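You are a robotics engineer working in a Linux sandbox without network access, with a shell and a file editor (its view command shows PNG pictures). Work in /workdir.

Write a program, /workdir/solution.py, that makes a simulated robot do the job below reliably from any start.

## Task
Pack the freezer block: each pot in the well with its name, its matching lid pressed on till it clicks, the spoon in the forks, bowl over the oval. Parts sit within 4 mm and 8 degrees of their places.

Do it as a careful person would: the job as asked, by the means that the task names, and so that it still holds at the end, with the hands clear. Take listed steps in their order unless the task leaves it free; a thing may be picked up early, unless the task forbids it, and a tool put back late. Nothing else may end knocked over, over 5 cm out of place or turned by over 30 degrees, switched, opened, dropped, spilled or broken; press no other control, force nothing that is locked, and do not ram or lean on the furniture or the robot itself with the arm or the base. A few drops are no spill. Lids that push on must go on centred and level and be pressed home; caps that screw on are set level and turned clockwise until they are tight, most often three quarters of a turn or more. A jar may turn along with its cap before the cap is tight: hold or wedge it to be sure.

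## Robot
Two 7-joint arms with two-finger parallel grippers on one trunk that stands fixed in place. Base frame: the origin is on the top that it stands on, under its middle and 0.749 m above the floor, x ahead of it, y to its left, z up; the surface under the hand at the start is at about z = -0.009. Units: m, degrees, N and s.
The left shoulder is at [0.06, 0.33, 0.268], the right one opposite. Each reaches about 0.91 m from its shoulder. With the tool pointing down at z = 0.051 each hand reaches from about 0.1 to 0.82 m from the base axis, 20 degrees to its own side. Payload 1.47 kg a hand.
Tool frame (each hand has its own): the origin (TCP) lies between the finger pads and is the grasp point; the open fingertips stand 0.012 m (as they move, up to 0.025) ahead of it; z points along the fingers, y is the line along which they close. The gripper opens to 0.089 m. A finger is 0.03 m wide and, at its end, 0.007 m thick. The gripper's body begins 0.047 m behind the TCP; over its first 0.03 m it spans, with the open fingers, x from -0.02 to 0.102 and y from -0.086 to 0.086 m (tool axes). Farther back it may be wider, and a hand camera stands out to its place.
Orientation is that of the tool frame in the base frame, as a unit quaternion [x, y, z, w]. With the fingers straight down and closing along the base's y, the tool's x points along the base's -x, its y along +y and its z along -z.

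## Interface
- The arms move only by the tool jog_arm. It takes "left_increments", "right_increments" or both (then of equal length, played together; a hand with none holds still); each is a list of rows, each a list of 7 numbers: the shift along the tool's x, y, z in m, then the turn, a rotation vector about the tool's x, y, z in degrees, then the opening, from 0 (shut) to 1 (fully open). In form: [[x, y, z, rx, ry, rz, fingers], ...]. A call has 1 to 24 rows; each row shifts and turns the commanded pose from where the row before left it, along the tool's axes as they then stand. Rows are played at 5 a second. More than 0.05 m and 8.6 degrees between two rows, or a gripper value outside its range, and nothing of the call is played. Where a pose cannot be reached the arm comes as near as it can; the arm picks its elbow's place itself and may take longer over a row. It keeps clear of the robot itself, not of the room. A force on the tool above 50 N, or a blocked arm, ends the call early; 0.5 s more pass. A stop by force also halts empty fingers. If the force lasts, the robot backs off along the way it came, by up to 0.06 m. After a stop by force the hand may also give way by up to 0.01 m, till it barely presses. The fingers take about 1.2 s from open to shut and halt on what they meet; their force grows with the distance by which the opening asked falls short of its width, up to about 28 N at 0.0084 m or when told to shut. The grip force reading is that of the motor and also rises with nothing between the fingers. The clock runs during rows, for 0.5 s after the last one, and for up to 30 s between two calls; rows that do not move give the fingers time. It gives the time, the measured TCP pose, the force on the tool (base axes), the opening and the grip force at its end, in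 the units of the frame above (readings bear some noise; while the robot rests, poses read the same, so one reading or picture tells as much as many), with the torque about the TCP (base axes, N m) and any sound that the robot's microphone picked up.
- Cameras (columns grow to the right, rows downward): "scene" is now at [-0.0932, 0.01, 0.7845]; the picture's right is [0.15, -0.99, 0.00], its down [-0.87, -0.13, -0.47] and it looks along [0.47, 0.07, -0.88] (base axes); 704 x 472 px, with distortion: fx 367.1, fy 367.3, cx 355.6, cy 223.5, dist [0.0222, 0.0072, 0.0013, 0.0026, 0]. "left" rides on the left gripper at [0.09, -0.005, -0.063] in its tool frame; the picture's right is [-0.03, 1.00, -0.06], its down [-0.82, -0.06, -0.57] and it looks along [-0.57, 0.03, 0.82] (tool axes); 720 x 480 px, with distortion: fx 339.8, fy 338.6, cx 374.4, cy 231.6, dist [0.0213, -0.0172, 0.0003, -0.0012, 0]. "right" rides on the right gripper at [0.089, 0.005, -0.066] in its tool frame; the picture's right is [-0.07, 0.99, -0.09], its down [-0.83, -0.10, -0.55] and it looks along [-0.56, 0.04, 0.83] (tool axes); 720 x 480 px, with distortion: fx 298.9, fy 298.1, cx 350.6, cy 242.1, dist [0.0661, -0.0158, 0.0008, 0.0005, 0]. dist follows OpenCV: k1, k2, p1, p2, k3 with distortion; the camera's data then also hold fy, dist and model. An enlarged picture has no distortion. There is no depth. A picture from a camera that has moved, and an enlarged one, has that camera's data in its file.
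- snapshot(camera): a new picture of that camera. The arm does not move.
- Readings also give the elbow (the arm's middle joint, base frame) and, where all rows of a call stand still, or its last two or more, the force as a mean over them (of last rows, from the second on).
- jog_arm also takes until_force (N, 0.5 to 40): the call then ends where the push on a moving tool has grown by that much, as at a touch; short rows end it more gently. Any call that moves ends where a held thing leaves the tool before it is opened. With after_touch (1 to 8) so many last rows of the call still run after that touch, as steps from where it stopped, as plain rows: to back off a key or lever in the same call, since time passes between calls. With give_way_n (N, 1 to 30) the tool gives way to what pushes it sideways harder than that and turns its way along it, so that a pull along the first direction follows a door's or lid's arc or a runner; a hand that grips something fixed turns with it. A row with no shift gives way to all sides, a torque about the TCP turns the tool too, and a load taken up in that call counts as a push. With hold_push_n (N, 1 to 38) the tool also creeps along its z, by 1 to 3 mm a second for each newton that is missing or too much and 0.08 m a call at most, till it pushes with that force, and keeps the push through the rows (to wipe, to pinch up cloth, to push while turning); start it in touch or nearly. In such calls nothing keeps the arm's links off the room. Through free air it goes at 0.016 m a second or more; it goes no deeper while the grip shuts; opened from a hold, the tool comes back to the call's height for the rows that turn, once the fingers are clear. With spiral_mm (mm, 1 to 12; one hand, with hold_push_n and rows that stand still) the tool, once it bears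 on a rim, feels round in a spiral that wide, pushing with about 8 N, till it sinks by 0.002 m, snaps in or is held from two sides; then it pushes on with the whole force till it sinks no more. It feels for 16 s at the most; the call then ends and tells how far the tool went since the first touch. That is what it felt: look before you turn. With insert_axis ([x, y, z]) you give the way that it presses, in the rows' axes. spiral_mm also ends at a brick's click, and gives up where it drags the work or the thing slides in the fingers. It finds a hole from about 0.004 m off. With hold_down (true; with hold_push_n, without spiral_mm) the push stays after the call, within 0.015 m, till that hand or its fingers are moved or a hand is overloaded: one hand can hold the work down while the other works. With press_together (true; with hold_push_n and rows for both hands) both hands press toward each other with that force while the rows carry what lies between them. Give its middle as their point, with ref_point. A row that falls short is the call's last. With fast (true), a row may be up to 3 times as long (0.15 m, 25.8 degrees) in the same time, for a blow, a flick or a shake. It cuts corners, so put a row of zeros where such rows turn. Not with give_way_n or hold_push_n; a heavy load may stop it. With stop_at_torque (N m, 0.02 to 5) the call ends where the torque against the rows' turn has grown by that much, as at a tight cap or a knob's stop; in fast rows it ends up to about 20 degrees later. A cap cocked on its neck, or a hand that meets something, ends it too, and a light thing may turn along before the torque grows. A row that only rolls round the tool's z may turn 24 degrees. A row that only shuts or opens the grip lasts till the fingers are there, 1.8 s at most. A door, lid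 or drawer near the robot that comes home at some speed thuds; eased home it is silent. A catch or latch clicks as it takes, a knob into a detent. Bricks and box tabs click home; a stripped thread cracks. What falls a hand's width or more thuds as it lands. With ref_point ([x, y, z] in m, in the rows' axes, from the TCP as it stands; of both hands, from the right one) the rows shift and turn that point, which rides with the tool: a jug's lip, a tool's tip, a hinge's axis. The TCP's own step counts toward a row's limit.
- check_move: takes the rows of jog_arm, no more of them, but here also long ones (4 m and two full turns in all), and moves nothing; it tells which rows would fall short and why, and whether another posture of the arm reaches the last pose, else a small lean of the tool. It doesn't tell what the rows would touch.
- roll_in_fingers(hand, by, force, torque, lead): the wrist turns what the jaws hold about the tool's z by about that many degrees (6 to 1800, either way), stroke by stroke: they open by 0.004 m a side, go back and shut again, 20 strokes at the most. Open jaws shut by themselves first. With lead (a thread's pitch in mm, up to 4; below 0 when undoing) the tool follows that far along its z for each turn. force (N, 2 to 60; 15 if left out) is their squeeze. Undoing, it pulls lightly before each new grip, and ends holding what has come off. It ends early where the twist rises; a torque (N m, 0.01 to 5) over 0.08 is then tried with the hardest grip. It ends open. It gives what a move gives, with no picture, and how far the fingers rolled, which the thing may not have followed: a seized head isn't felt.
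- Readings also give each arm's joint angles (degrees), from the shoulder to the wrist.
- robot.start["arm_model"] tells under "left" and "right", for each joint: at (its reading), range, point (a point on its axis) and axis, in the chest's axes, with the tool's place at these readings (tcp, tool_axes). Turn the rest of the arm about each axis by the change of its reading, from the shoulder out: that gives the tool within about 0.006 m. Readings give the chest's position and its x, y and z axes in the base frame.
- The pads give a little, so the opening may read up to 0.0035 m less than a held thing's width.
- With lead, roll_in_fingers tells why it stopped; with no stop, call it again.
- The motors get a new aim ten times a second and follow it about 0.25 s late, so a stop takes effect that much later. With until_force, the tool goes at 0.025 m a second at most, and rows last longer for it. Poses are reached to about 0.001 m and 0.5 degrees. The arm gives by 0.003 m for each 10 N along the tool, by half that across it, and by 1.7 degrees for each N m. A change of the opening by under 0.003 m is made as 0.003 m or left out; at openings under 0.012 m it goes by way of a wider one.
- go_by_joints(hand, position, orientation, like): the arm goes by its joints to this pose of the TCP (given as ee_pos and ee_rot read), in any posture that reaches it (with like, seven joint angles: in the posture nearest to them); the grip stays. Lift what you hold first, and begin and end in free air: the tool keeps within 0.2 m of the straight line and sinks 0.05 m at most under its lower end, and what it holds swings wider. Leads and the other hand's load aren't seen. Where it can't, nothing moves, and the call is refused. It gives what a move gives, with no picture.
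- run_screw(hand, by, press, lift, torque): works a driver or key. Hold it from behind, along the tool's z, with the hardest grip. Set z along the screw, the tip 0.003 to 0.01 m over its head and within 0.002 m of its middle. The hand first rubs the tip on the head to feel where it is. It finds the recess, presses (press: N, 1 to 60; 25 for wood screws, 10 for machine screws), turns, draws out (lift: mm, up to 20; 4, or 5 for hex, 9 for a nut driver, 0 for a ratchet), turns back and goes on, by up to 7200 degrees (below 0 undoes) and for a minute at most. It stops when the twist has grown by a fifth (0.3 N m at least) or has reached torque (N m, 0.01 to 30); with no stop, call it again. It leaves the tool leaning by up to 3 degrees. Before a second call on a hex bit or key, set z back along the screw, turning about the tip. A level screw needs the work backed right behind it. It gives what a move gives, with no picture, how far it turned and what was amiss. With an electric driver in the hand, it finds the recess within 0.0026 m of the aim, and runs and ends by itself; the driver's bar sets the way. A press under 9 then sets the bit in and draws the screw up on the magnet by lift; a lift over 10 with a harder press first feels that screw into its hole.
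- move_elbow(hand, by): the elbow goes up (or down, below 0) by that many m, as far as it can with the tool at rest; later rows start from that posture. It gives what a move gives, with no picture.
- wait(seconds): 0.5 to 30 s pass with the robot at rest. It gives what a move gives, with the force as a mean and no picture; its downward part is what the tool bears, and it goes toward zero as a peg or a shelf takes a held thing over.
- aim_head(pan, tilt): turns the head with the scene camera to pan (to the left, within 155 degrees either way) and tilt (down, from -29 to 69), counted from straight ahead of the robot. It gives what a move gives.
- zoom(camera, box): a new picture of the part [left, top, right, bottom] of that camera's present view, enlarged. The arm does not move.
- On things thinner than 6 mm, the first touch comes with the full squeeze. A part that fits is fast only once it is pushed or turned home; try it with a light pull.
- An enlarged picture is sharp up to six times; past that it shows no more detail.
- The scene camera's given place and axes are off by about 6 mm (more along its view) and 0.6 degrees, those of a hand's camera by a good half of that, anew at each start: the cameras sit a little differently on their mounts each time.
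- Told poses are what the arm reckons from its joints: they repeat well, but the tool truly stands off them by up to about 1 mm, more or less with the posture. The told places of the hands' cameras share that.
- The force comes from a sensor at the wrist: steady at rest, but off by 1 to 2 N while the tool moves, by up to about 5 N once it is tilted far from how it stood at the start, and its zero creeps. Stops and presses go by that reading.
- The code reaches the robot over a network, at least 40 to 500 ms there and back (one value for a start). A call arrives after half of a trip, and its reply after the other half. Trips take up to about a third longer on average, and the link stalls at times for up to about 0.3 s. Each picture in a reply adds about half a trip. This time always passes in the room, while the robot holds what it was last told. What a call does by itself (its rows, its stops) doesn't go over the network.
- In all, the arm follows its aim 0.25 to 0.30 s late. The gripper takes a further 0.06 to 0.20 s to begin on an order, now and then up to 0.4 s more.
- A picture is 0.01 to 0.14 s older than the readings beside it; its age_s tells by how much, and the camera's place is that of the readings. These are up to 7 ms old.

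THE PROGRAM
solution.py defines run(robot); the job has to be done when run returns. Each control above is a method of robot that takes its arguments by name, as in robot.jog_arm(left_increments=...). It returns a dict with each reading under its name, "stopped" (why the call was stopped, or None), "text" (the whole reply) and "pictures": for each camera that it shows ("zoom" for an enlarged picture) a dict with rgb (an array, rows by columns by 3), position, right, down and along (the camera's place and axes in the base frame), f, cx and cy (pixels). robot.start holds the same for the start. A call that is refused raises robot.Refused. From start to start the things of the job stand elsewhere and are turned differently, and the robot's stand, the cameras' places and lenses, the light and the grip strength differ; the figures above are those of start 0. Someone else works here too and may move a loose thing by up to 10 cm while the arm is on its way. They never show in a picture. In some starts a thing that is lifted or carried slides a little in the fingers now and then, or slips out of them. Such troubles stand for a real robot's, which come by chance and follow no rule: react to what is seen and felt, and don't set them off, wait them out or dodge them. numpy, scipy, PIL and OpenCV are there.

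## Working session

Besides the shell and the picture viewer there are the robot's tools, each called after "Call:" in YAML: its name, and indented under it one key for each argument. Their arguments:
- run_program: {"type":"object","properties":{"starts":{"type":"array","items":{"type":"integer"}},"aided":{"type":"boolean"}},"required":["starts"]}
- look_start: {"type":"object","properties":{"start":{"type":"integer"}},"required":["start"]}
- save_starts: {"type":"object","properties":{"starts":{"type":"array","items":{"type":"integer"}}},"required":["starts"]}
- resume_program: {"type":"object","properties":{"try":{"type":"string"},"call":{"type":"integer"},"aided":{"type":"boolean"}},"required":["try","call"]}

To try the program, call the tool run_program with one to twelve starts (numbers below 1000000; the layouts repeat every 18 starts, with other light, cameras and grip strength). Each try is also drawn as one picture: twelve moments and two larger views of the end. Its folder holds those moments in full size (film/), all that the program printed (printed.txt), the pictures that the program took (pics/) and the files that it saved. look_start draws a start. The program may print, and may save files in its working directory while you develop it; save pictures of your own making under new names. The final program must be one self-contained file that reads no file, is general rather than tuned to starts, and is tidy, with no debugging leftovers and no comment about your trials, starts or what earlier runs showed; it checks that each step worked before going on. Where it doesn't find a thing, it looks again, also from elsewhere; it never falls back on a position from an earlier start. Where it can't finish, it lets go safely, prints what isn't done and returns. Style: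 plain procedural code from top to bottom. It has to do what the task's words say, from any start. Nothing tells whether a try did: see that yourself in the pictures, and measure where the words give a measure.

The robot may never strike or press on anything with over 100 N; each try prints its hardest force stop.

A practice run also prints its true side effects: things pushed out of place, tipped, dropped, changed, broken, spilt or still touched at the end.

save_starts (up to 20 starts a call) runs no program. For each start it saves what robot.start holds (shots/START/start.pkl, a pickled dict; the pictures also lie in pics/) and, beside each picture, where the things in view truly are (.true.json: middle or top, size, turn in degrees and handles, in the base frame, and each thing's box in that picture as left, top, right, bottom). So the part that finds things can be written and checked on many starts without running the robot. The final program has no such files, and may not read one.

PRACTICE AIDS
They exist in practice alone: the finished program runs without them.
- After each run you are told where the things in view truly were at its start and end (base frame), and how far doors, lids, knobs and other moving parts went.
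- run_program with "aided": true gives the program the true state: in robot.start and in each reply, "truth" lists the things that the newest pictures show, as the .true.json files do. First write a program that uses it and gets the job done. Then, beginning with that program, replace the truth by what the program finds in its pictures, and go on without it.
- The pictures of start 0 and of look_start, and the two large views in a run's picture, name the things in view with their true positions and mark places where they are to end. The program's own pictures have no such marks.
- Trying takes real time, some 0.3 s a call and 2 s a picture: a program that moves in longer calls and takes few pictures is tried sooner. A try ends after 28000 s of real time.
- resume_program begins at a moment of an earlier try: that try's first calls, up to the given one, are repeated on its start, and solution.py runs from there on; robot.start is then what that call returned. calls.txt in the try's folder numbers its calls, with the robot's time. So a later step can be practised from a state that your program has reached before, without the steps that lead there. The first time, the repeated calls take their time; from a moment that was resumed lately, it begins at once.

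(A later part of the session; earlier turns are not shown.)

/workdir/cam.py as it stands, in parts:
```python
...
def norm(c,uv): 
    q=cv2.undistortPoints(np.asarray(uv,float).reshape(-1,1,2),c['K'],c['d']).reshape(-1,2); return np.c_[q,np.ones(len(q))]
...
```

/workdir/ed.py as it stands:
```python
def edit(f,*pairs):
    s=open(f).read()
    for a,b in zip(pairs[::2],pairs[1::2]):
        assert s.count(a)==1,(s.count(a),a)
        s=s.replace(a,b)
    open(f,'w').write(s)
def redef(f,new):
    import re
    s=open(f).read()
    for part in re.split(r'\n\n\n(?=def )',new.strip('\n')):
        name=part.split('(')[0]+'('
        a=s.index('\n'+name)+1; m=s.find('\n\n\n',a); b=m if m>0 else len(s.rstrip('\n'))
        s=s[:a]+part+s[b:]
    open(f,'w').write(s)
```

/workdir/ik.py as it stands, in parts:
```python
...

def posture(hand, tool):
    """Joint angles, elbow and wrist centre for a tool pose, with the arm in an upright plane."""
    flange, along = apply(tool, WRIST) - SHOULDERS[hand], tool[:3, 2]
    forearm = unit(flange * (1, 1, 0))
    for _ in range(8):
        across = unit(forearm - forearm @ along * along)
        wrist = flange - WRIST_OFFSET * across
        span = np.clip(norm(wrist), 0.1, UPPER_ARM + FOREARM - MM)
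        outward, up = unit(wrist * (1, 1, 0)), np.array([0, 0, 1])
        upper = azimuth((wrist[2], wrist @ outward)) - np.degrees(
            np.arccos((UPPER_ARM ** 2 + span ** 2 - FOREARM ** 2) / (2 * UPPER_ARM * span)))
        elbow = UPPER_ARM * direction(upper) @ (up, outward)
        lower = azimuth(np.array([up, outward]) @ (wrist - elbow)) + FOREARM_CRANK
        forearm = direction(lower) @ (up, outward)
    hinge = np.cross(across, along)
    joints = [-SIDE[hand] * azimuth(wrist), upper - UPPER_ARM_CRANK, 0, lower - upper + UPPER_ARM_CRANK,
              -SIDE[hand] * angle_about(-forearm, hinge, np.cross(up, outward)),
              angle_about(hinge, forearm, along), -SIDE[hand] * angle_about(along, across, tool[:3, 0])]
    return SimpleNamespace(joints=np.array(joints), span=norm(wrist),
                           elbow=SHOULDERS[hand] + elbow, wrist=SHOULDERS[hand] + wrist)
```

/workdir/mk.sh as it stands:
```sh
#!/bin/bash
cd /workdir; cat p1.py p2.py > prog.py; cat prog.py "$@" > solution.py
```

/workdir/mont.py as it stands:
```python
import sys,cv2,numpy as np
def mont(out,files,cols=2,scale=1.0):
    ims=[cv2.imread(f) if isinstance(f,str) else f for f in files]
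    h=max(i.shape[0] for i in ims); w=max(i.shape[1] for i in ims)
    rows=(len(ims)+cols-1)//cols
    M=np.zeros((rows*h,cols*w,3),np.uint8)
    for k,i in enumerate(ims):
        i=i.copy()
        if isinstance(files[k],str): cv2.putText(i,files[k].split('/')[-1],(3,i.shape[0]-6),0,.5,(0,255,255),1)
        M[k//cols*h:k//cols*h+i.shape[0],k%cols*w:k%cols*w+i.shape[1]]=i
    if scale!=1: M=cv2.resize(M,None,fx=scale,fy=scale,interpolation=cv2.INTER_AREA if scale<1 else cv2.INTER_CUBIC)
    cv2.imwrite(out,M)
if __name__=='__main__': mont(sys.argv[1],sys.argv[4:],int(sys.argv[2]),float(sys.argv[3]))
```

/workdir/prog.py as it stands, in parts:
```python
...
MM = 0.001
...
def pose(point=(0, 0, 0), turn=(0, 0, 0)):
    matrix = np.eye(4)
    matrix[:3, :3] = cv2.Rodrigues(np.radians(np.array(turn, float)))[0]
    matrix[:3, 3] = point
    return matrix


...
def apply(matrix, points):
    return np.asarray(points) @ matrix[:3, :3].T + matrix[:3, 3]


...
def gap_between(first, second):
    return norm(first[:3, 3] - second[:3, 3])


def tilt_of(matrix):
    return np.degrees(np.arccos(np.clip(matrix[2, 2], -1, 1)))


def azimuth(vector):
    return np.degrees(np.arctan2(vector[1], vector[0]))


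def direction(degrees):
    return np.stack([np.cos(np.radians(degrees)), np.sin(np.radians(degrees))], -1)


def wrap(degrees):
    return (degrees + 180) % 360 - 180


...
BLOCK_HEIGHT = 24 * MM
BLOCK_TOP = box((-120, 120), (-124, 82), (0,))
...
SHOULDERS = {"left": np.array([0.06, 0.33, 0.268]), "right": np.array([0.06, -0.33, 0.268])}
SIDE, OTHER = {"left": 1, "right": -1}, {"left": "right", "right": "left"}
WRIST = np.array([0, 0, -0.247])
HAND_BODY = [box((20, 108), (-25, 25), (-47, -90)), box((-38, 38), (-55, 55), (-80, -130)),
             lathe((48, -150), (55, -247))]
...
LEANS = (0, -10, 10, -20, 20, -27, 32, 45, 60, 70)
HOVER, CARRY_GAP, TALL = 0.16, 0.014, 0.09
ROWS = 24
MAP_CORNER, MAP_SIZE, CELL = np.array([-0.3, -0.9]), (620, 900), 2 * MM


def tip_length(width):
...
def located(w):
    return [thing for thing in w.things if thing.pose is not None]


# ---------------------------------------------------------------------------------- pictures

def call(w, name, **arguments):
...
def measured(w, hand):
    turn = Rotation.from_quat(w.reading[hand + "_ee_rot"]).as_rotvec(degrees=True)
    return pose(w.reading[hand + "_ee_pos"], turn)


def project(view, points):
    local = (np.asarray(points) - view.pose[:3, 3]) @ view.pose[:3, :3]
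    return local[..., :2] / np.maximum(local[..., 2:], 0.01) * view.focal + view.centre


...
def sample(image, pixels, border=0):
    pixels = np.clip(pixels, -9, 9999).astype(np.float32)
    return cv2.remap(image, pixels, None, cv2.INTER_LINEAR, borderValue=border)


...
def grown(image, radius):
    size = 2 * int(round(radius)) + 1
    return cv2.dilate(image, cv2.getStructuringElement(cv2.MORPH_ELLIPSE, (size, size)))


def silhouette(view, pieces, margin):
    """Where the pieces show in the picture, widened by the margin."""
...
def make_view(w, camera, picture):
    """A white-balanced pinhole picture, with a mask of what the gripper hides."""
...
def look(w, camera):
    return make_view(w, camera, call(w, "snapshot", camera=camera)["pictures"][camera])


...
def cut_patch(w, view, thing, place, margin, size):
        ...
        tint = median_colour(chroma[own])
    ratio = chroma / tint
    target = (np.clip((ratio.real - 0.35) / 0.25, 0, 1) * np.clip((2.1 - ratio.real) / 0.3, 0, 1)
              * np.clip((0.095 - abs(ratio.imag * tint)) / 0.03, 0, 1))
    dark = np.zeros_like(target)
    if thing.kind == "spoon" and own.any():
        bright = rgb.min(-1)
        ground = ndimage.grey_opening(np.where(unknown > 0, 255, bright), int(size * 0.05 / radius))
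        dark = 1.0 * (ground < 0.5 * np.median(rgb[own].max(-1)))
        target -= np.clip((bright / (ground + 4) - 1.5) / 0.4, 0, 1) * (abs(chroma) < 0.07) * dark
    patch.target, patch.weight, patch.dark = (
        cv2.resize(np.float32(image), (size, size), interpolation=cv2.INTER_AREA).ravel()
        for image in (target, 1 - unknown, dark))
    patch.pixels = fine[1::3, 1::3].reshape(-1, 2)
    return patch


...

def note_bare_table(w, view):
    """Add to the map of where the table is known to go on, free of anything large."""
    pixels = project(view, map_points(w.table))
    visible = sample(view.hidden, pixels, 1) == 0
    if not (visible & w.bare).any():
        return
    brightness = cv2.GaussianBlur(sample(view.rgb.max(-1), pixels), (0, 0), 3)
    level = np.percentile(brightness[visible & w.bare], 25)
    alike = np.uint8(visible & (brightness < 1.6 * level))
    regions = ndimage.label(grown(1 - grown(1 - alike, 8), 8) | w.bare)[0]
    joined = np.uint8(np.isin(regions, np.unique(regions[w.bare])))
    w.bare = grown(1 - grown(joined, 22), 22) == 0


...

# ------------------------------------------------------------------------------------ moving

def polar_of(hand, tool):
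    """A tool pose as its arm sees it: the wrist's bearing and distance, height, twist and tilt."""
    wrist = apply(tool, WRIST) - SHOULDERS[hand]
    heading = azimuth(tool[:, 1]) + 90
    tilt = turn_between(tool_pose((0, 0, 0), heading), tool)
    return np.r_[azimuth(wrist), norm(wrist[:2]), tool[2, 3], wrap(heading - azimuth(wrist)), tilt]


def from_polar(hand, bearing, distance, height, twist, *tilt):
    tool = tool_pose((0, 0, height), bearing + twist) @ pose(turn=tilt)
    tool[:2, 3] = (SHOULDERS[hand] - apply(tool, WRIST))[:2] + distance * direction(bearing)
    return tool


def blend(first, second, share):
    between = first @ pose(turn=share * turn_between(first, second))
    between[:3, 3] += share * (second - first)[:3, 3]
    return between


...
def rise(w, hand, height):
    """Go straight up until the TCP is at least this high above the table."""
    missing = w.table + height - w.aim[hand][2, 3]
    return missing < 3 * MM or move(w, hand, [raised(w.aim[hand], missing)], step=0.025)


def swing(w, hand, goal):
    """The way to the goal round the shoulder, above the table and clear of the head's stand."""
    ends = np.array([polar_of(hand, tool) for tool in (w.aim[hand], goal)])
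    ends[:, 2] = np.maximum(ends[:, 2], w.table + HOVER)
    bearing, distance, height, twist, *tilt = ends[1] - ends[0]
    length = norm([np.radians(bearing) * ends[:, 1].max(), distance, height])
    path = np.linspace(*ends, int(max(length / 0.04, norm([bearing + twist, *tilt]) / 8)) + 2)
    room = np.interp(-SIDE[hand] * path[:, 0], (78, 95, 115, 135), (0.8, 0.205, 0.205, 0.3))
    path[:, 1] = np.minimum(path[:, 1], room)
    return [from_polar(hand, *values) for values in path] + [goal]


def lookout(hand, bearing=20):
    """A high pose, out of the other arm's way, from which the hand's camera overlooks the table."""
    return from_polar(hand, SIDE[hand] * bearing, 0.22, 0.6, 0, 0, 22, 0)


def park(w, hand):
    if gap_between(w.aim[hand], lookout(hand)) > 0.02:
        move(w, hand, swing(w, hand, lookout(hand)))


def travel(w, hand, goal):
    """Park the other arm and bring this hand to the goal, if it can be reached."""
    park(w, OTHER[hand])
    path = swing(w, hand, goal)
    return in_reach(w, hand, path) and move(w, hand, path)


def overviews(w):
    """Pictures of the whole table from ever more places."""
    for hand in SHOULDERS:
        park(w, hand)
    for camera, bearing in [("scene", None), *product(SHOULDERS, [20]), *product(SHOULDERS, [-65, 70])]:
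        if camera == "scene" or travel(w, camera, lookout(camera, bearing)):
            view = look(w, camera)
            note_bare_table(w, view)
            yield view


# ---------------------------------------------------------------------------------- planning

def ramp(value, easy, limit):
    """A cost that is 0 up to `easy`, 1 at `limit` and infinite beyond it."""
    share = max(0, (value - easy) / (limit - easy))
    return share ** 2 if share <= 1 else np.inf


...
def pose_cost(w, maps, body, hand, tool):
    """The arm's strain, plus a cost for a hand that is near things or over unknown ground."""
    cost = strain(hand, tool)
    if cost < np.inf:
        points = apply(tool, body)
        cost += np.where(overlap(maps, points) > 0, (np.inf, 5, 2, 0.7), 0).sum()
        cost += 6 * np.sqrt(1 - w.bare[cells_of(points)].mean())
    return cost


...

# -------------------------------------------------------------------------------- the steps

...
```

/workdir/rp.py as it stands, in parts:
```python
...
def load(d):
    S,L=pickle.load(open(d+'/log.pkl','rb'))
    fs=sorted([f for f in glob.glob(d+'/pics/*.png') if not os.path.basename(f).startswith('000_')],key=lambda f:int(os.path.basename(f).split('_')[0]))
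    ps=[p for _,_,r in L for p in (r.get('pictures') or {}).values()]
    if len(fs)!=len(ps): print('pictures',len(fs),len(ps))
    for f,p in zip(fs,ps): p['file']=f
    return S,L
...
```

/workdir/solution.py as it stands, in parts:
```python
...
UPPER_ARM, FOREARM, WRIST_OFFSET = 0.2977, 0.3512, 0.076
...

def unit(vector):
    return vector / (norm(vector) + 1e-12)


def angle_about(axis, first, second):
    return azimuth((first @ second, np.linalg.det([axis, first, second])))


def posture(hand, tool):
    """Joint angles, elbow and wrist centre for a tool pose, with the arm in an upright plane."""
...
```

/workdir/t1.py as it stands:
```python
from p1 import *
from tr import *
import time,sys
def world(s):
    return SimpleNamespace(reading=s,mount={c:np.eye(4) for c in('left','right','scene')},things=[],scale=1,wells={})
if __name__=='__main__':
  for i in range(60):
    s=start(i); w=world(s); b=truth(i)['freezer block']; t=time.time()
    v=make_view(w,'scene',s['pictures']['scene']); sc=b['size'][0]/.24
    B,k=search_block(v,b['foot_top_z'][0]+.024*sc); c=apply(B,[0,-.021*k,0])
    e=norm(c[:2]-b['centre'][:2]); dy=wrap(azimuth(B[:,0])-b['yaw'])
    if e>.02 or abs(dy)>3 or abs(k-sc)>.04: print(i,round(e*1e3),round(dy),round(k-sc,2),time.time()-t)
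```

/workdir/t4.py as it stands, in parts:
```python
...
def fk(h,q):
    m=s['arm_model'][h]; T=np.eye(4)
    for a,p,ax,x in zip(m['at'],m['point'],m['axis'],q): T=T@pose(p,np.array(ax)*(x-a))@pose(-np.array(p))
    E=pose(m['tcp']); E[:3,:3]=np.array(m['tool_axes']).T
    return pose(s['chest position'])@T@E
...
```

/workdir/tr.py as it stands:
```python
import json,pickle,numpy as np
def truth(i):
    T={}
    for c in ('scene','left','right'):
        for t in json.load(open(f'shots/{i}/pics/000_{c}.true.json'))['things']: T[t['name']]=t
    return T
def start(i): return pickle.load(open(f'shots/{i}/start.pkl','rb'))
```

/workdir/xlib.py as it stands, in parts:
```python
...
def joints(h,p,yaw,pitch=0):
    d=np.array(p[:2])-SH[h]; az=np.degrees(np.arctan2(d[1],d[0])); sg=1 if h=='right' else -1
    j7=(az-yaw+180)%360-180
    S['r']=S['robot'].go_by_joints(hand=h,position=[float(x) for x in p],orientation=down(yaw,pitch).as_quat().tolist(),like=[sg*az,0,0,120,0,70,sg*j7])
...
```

View /workdir/v/a.png

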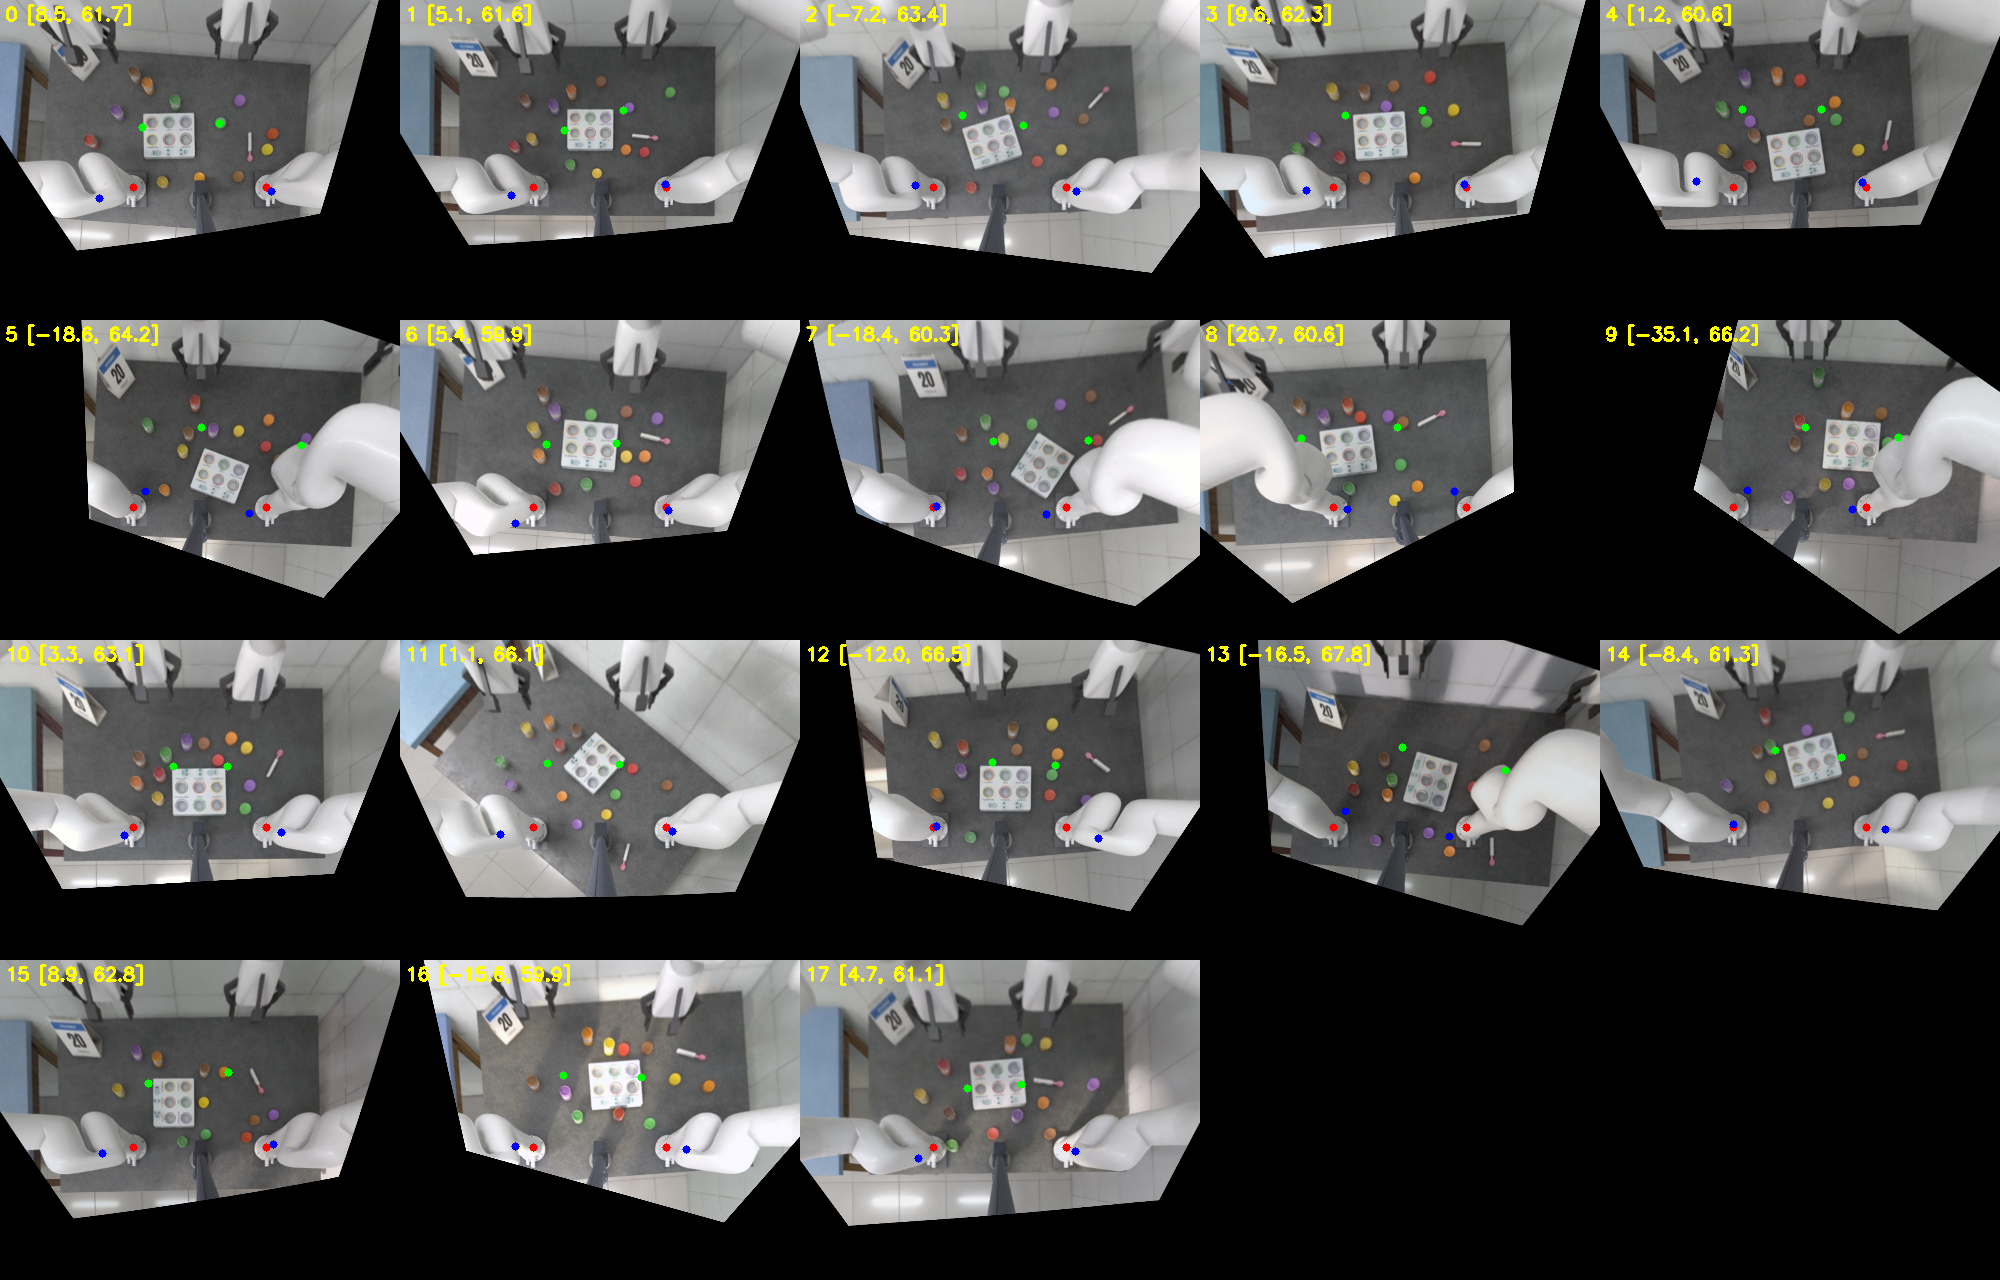

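```bash
cd /workdir && cat > t5.py <<'EOF'
from prog import *
from tr import *
from t1 import world
from mont import mont
import sys,time
def edge_votes(view):
    """For each outward direction and distance, how much dark-to-light edge lies along that line."""
    grid = np.moveaxis(np.mgrid[-1.2:1.2:0.005, -1.2:1.2:0.005, 0:1][..., 0], 0, -1)
    pixels = project(view, grid)
    light = cv2.GaussianBlur(np.log(sample(view.rgb.mean(-1), pixels) + 5), (0, 0), 1.5)
    visible = grown(sample(view.hidden, pixels, 1), 6) == 0
    level = np.percentile(light[visible & (norm(grid - (0.25, 0, 0), axis=-1) < 0.3)], 30)
    slope = np.gradient(light)
    edge = visible & (norm(slope, axis=0) > 0.04) & (-grown(-light, 4) < level + 0.6)
    points, normals = grid[edge][:, :2], azimuth(slope)[edge]
    return np.array([np.histogram(points[abs(wrap(normals - angle)) < 10] @ direction(angle), 120, (0, 1.2))[0]
                     for angle in range(360)])
def fit(votes):
    normals = direction(np.arange(360))
    inside = np.max([normals @ shoulder[:2] for shoulder in SHOULDERS.values()], 0)
    votes = votes * (np.arange(120) / 100 > np.maximum(inside, 0)[:, None] + 0.04)
    angles = votes.max(1).reshape(4, 90).sum(0).argmax() + np.arange(0, 360, 90)
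    return angles, (votes[angles].argmax(1)+.5) / 100, votes[angles].max(1)
if __name__=='__main__':
  for l in range(18):
    out=[]
    for i in range(l,60,18):
        s=start(i); w=world(s); v=make_view(w,'scene',s['pictures']['scene']); t=time.time()
        a,d,n=fit(edge_votes(v)); o=np.argsort((a+45)%360)
        out.append('%3d '%wrap(a[o[0]])+' '.join('%.2f/%d'%(d[k],n[k]) for k in o)+' [%.2f %.2f]'%(d[o[0]]+d[o[2]],d[o[1]]+d[o[3]]))
    print(l,' | '.join(out))
  print(time.time()-t)
EOF
python t5.py
```

```text
0  -4 0.71/346 0.94/195 0.14/206 0.49/164 [0.85 1.43] |  -5 0.70/422 0.94/157 0.14/268 0.49/176 [0.84 1.43] |  -5 0.70/329 0.95/210 0.14/194 0.48/160 [0.85 1.44] |  -4 0.70/289 0.94/35 0.14/105 0.49/148 [0.84 1.43]
1   0 0.78/266 0.84/292 0.07/404 0.56/224 [0.85 1.41] |   0 0.78/305 0.86/339 0.07/447 0.56/182 [0.84 1.42] |   0 0.78/251 0.86/350 0.07/416 0.56/195 [0.85 1.42] |   0 0.78/214 0.89/321 0.07/404 0.56/199 [0.85 1.45]
2   2 0.76/197 0.71/188 0.07/351 0.69/199 [0.83 1.40] |   3 0.80/281 0.71/185 0.07/431 0.73/234 [0.86 1.45] |   2 0.80/249 0.56/99 0.06/243 0.71/210 [0.85 1.28] |   2 0.80/273 0.71/196 0.06/353 0.73/212 [0.85 1.45]
3   4 0.74/405 0.88/165 0.10/383 0.57/221 [0.85 1.45] |   3 0.74/343 0.86/199 0.10/462 0.56/169 [0.85 1.43] |   4 0.74/332 0.86/193 0.10/435 0.57/230 [0.84 1.44] |   4 0.72/281 0.83/193 0.10/459 0.56/196 [0.83 1.40]
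4   3 0.79/254 0.84/164 0.07/432 0.57/227 [0.85 1.42] |   3 0.78/158 0.70/123 0.07/269 0.57/189 [0.85 1.28] |   4 0.81/244 0.86/152 0.07/442 0.58/236 [0.87 1.45] |   3 0.80/163 0.86/193 0.07/416 0.57/215 [0.86 1.44]
5  -4 0.79/372 0.56/115 0.09/343 0.76/153 [0.87 1.31] |  -3 0.79/369 0.70/190 0.09/351 0.79/131 [0.87 1.49] |  -3 0.76/294 0.69/179 0.10/450 0.76/129 [0.85 1.44] |  -3 0.76/448 0.55/108 0.10/340 0.76/148 [0.85 1.30]
6  -5 0.79/261 0.89/220 0.07/114 0.56/185 [0.86 1.45] |  -5 0.81/326 0.90/200 0.07/328 0.56/195 [0.87 1.45] |  -4 0.77/276 0.86/191 0.09/321 0.56/210 [0.85 1.43]
7   5 0.77/350 0.59/170 0.10/388 0.88/155 [0.86 1.47] |   5 0.74/253 0.60/168 0.10/373 0.82/143 [0.84 1.43] |   6 0.74/311 0.57/178 0.10/286 0.83/228 [0.84 1.41]
8   4 0.77/368 0.95/88 0.07/302 0.47/219 [0.84 1.43] |   3 0.77/416 1.00/152 0.09/491 0.45/205 [0.85 1.45] |   3 0.76/337 0.94/83 0.09/378 0.45/197 [0.84 1.38]
9  -4 0.81/317 0.41/30 0.06/293 0.89/127 [0.86 1.30] |  -4 0.80/273 0.41/74 0.06/326 0.51/125 [0.85 0.92] |  -4 0.79/265 0.43/102 0.07/361 0.86/69 [0.86 1.30]
10   0 0.77/262 0.84/289 0.10/473 0.61/192 [0.86 1.46] |   1 0.79/309 0.67/123 0.07/266 0.64/203 [0.86 1.30] |   1 0.78/271 0.66/129 0.09/393 0.64/207 [0.86 1.29]
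11 -40 0.59/426 1.02/202 0.26/145 0.41/87 [0.85 1.44] | -41 0.60/350 1.07/206 0.26/238 0.41/113 [0.86 1.48] | -40 0.59/374 1.03/189 0.24/167 0.40/92 [0.84 1.43]
12   4 0.74/258 0.54/122 0.10/268 0.73/219 [0.84 1.27] |   5 0.77/333 0.69/157 0.10/392 0.74/63 [0.86 1.44] |   4 0.74/367 0.68/159 0.10/397 0.76/167 [0.85 1.43]
13  -6 0.70/372 0.69/118 0.15/373 0.76/142 [0.86 1.44] |  -6 0.69/397 0.69/201 0.14/411 0.74/156 [0.84 1.43] |  -6 0.69/454 0.69/177 0.14/430 0.73/135 [0.84 1.42]
14   6 0.79/356 0.70/227 0.06/280 0.71/234 [0.84 1.42] |   6 0.80/310 0.73/234 0.06/329 0.71/207 [0.85 1.45] |   7 0.80/385 0.70/208 0.07/275 0.76/217 [0.86 1.46]
15   0 0.71/351 0.86/261 0.15/184 0.58/154 [0.87 1.45] |   0 0.72/336 0.84/293 0.14/452 0.59/216 [0.86 1.44] |   1 0.69/394 0.81/128 0.14/330 0.59/200 [0.84 1.41]
16   4 0.80/283 0.56/79 0.09/154 0.77/219 [0.88 1.33] |   4 0.80/182 0.70/190 0.07/324 0.74/242 [0.87 1.45] |   3 0.79/230 0.71/166 0.07/274 0.73/224 [0.85 1.45]
17   1 0.78/162 0.80/233 0.07/298 0.62/184 [0.84 1.42] |   0 0.78/208 0.81/181 0.07/450 0.62/215 [0.84 1.43] |   0 0.77/288 0.81/196 0.07/361 0.60/181 [0.83 1.41]
0.11541318893432617
```

```bash
cd /workdir && cp p1.py p1_old.py && cp p2.py p2_old.py && python - <<'EOF'
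from ed import *
s=open('p2.py').read()
a=s.index('# ------------------------------------------------------------------------------------ moving')
b=s.index('# -------------------------------------------------------------------------------- the steps')
open('p1.py','a').write(s[:a].rstrip('\n')+'\n')
open('p2.py','w').write('\n\n'+s[a:b].rstrip('\n')+'\n')
open('p3.py','w').write('\n\n'+s[b:])
open('mk.sh','w').write('#!/bin/bash\ncd /workdir; cat p1.py p2.py p3.py > prog.py; cat prog.py "$@" > solution.py\n')
edit('p1.py',
'''def wrap(degrees):''','''def unit(vector):
    return vector / (norm(vector) + 1e-12)


def angle_about(axis, first, second):
    return azimuth((first @ second, np.linalg.det([axis, first, second])))


def wrap(degrees):''',
'''WRIST = np.array([0, 0, -0.247])
''','''UPPER_ARM, FOREARM, WRIST_OFFSET, WRIST = 0.2977, 0.3512, 0.076, np.array([0, 0, -0.247])
UPPER_ARM_CRANK, FOREARM_CRANK, ARM_RADIUS = 10.16, 12.75, 0.085
HEAD_POLE = np.linspace((-0.01, 0, 0.1), (-0.16, 0, 0.75), 12)
''',
'''HOVER, CARRY_GAP, TALL = 0.16, 0.014, 0.09''','''HOVER, CARRY_GAP, TALL, OVERHANG = 0.16, 0.014, 0.09, 0.03''',
'''        dark = 1.0 * (ground < 0.5 * np.median(rgb[own].max(-1)))
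''','''        block = apply(w.block, np.vstack([BLOCK_TOP, BLOCK_TOP - (0, 0, BLOCK_HEIGHT)]) * w.scale)
        dark = 1 - sample(silhouette(view, [block], 4 * MM), pixels)
        dark *= ground < 0.5 * np.median(rgb[own].max(-1))
''',
'''def note_bare_table(w, view):
    """Add to the map of where the table is known to go on, free of anything large."""
''','''def note_table_edges(w, view):
    """Count, for each outward direction and distance, the dark-to-light edge along that line."""
    grid = np.moveaxis(np.mgrid[-1.2:1.2:0.005, -1.2:1.2:0.005, 0:1][..., 0], 0, -1)
    arms = [np.array([w.reading[hand + "_elbow"], end]) for hand, shoulder in SHOULDERS.items()
            for end in (shoulder, apply(measured(w, hand), WRIST)) if hand != view.camera]
    pixels = project(view, grid + (0, 0, w.table))
    visible = grown(sample(view.hidden + silhouette(view, arms, 0.12), pixels, 1), 6) == 0
    light = cv2.GaussianBlur(np.log(sample(view.rgb.mean(-1), pixels) + 5), (0, 0), 1.5)
    near = light[visible & (norm(grid - (0.25, 0, 0), axis=-1) < 0.3)]
    if len(near):
        slope, darkest = np.gradient(light), -grown(-light, 4)
        edge = visible & (norm(slope, axis=0) > 0.04) & (darkest < np.percentile(near, 30) + 0.6)
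        points, normals = grid[edge][:, :2], azimuth(slope)[edge]
        for angle, counts in enumerate(w.edge_counts):
            distances = points[abs(wrap(normals - angle)) < 10] @ direction(angle)
            counts += np.histogram(distances, EDGE_BINS)[0]


def place_walls(w):
    """Fit the table's four edges; a wall may stand at any but the one behind the robot."""
    on_table = [*SHOULDERS.values(), np.zeros(3)]
    on_table += [thing.pose[:3, 3] for thing in located(w) if not thing.tumbled]
    least = (direction(np.arange(360)) @ np.array(on_table)[:, :2].T).max(1, keepdims=True)
    counts = (w.edge_counts + 1) * (EDGE_BINS[:-1] > least + 0.03)
    first = counts.max(1).reshape(4, 90).sum(0).argmax()
    angles = sorted(range(first, 360, 90), key=lambda angle: abs(wrap(angle)))[:3]
    w.walls = direction(angles), EDGE_BINS[counts[angles].argmax(1)]


def overhang(w, points):
    """How far the points stand out past the edges at which there may be a wall."""
    normals, distances = w.walls
    return (points[..., :2] @ normals.T - distances).max(-1)


def note_bare_table(w, view):
    """Add to the map of where the table is known to go on, free of anything large."""
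''',
'''MAP_CORNER, MAP_SIZE, CELL = np.array([-0.3, -0.9]), (620, 900), 2 * MM
''','''MAP_CORNER, MAP_SIZE, CELL = np.array([-0.3, -0.9]), (620, 900), 2 * MM
EDGE_BINS = np.linspace(0, 1.2, 121)
''')
EOF
cat t4.py | head -20
python - <<'EOF'
import pickle
S,L=pickle.load(open('/workdir/runs/015_start13/log.pkl','rb'))
for n,k,r in L[:4]:
    print(n,k,r['stopped'],r['text'][:300])
EOF
```

```text
from prog import *
from tr import *
exec(open('ik.py').read())
s=start(0)
def fk(h,q):
    m=s['arm_model'][h]; T=np.eye(4)
    for a,p,ax,x in zip(m['at'],m['point'],m['axis'],q): T=T@pose(p,np.array(ax)*(x-a))@pose(-np.array(p))
    E=pose(m['tcp']); E[:3,:3]=np.array(m['tool_axes']).T
    return pose(s['chest position'])@T@E
if __name__=='__main__':
  rng=np.random.default_rng(0); import time
  for i in range(24):
    h=('left','right')[i%2]; p=(rng.uniform(-90,90),rng.uniform(.2,.68),rng.uniform(.03,.3),rng.uniform(-150,150),0,rng.choice([0,-25,20,45,70]),0)
    t=from_polar(h,*p); t0=time.time(); P=posture(h,t); dt=time.time()-t0; f=fk(h,P.joints)
    print(h,np.round(p,2)[[0,1,2,3,5]],P.joints.round(),round(P.span,2),round(gap_between(t,f)*1e3,1),turn_between(t,f).round(1),round(dt*1e3,2))Traceback (most recent call last):
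  File "<stdin>", line 2, in <module>
FileNotFoundError: [Errno 2] No such file or directory: '/workdir/runs/015_start13/log.pkl'
```

```bash
cd /workdir && python - <<'EOF'
from ed import *
ik=open('ik.py').read(); ik=ik[ik.index('def posture'):].rstrip('\n')
edit('p2.py','def blend(first, second, share):',ik+'\n\n\ndef blend(first, second, share):')
s=open('p2.py').read()
a=s.index('def swing('); b=s.index('# ---------------------------------------------------------------------------------- planning')
s=s[:a]+'''def swing(w, hand, goal):
    """The way to the goal round the shoulder, above the table and clear of the head's stand."""
    ends = np.array([polar_of(hand, tool) for tool in (w.aim[hand], goal)])
    ends[0, 2] = max(ends[0, 2], w.table + HOVER)
    path = np.linspace(*ends, int(np.ptp(ends[:, 0]) / 10) + 2)[:-1]
    room = np.interp(-SIDE[hand] * path[:, 0], (78, 95, 115, 135), (0.8, 0.205, 0.205, 0.3))
    path[:, 1] = np.minimum(path[:, 1], room)
    return [from_polar(hand, *values) for values in path] + [goal]


def swing_to(w, hand, goal):
    """Bring the empty hand through free air to the goal and set its arm upright."""
    path = swing(w, hand, goal)
    beyond = [overhang(w, apply(tool, np.vstack(HAND_BODY))).max() for tool in path]
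    if max(beyond) > max(OVERHANG, beyond[0]) or not rise(w, hand, HOVER):
        return False
    for tool in path[:0:-6][::-1]:
        try:
            call(w, "go_by_joints", hand=hand, position=tool[:3, 3].tolist(),
                 orientation=Rotation.from_matrix(tool[:3, :3]).as_quat().tolist(),
                 like=posture(hand, tool).joints.tolist())
        except w.robot.Refused:
            return False
        w.aim[hand] = measured(w, hand) if w.reading["stopped"] else tool
        if w.reading["stopped"]:
            return False
    return norm(w.reading[hand + "_elbow"] - posture(hand, goal).elbow) < 0.06


def lookout(hand, bearing):
    """A high pose from which the hand's camera overlooks the table."""
    return from_polar(hand, SIDE[hand] * bearing, 0.24, 0.6, 0, 0, 22, 0)


def park(w, hand):
    """Take the hand out of the way of the other arm and of the scene camera."""
    bearing = min(range(-60, 61, 10), key=lambda b: abs(b) / 30 + strain(w, hand, lookout(hand, b)))
    tool = lookout(hand, bearing)
    return gap_between(w.aim[hand], tool) < 0.07 or swing_to(w, hand, tool)


def travel(w, hand, goal):
    park(w, OTHER[hand])
    return swing_to(w, hand, goal)


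def overviews(w):
    """Pictures of the whole table from ever more places."""
    for hand in SHOULDERS:
        park(w, hand)
    for bearing, camera in [*product([None], w.mount), *product((-65, 60, 120), SHOULDERS)]:
        tool = bearing and lookout(camera, bearing)
        if bearing is None or (wall_cost(w, camera, tool) < 5 and travel(w, camera, tool)):
            view = look(w, camera)
            note_bare_table(w, view)
            yield view


'''+s[b:]
open('p2.py','w').write(s)
redef('p2.py','''def strain(w, hand, tool):
    """How awkward a tool pose is for the arm."""
    arm, flange = posture(hand, tool), apply(tool, WRIST)
    bearing, _, _, _, roll, bend, twist = arm.joints
    forearm = np.vstack([np.linspace(arm.elbow, arm.wrist, 6), flange])
    costs = (3 * ramp(arm.span, 0.24, 0.142), 3 * ramp(arm.span, 0.52, 0.635),
             ramp(norm((arm.wrist - SHOULDERS[hand])[:2]), 0.16, 0.11),
             2 * ramp(norm((flange - SHOULDERS[OTHER[hand]])[:2]), 0.25, 0.19),
             2 * ramp(norm(forearm[:, None] - HEAD_POLE, axis=-1).min(), 0.17, 0.105),
             ramp(abs(bearing), 90, 165), ramp(abs(roll), 30, 110), 2 * ramp(bend, 30, 10),
             2 * ramp(abs(twist), 0, 162), (180 - tilt_of(tool)) / 15)
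    return sum(costs) + wall_cost(w, hand, tool, arm)
''')
edit('p2.py','def strain(w, hand, tool):','''def wall_cost(w, hand, tool, arm=None):
    """A cost for an elbow or a hand that stands out where there may be a wall."""
    elbow = (arm or posture(hand, tool)).elbow
    beyond = overhang(w, elbow) + ARM_RADIUS, overhang(w, apply(tool, np.vstack(HAND_BODY))).max()
    return 5 * (max(0, *beyond) / OVERHANG) ** 2


def strain(w, hand, tool):''','cost = strain(hand, tool)','cost = strain(w, hand, tool)')
EOF
./mk.sh; cat > q.py <<'EOF'
from prog import *
from t4 import fk
h='right'
for a,b in [((0,.22,.16,0,0,-10,0),(50,.65,.16,90,0,0,0)),((0,.24,.6,0,0,22,0),(50,.65,.16,90,0,0,0)),((0,.24,.6,0,0,22,0),(50,.22,.16,90,0,0,0)),((0,.4,.16,-150,0,20,0),(50,.4,.16,150,0,20,0)),((0,.4,.16,-90,0,60,0),(50,.4,.16,90,0,60,0)),((0,.24,.6,0,0,22,0),(0,.45,.16,0,0,0,0))]:
    qa,qb=[posture(h,from_polar(h,*p)).joints for p in (a,b)]
    print(qa.round(),qb.round(),posture(h,from_polar(h,*a)).elbow.round(2))
    print('  ',[(round(norm((t[:3,3]-SHOULDERS[h])[:2]),2),round(t[2,3],2)) for t in (fk(h,q) for q in np.linspace(qa,qb,7))].__repr__().replace('np.float64',''))
EOF
python q.py
```

```text
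[ -0. -52.   0. 167.  -0.  75.   0.] [ 50.  40.   0.  72.  -0.  68. -90.] [-0.14 -0.33  0.49]
   [((0.18), (0.16)), ((0.25), (0.21)), ((0.33), (0.24)), ((0.42), (0.25)), ((0.51), (0.24)), ((0.58), (0.21)), ((0.65), (0.16))]
[  0. -26.   0.  84.  -0. 100.  -0.] [ 50.  40.   0.  72.  -0.  68. -90.] [-0.02 -0.33  0.55]
   [((0.33), (0.6)), ((0.41), (0.56)), ((0.48), (0.5)), ((0.54), (0.43)), ((0.59), (0.35)), ((0.63), (0.26)), ((0.65), (0.16))]
[  0. -26.   0.  84.  -0. 100.  -0.] [ 50. -52.   0. 168.   0.  63. -90.] [-0.02 -0.33  0.55]
   [((0.33), (0.6)), ((0.34), (0.54)), ((0.33), (0.47)), ((0.32), (0.39)), ((0.29), (0.32)), ((0.26), (0.24)), ((0.22), (0.16))]
[ -1.  -8.   0. 136. -11.  70. 155.] [  51.   -8.    0.  136.   11.   70. -155.] [ 0.07 -0.33  0.57]
   [((0.33), (0.16)), ((0.33), (0.16)), ((0.33), (0.16)), ((0.33), (0.16)), ((0.33), (0.16)), ((0.33), (0.16)), ((0.33), (0.16))]
[ -5.   5.   0. 137. -74.  64. 137.] [  55.    5.    0.  137.   74.   64. -137.] [ 0.14 -0.34  0.56]
   [((0.45), (0.16)), ((0.39), (0.12)), ((0.33), (0.09)), ((0.31), (0.08)), ((0.33), (0.09)), ((0.39), (0.12)), ((0.45), (0.16))]
[  0. -26.   0.  84.  -0. 100.  -0.] [ -0.   1.   0. 128.  -0.  51.   0.] [-0.02 -0.33  0.55]
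   [((0.33), (0.6)), ((0.39), (0.54)), ((0.43), (0.47)), ((0.46), (0.39)), ((0.47), (0.32)), ((0.47), (0.24)), ((0.45), (0.16))]
```

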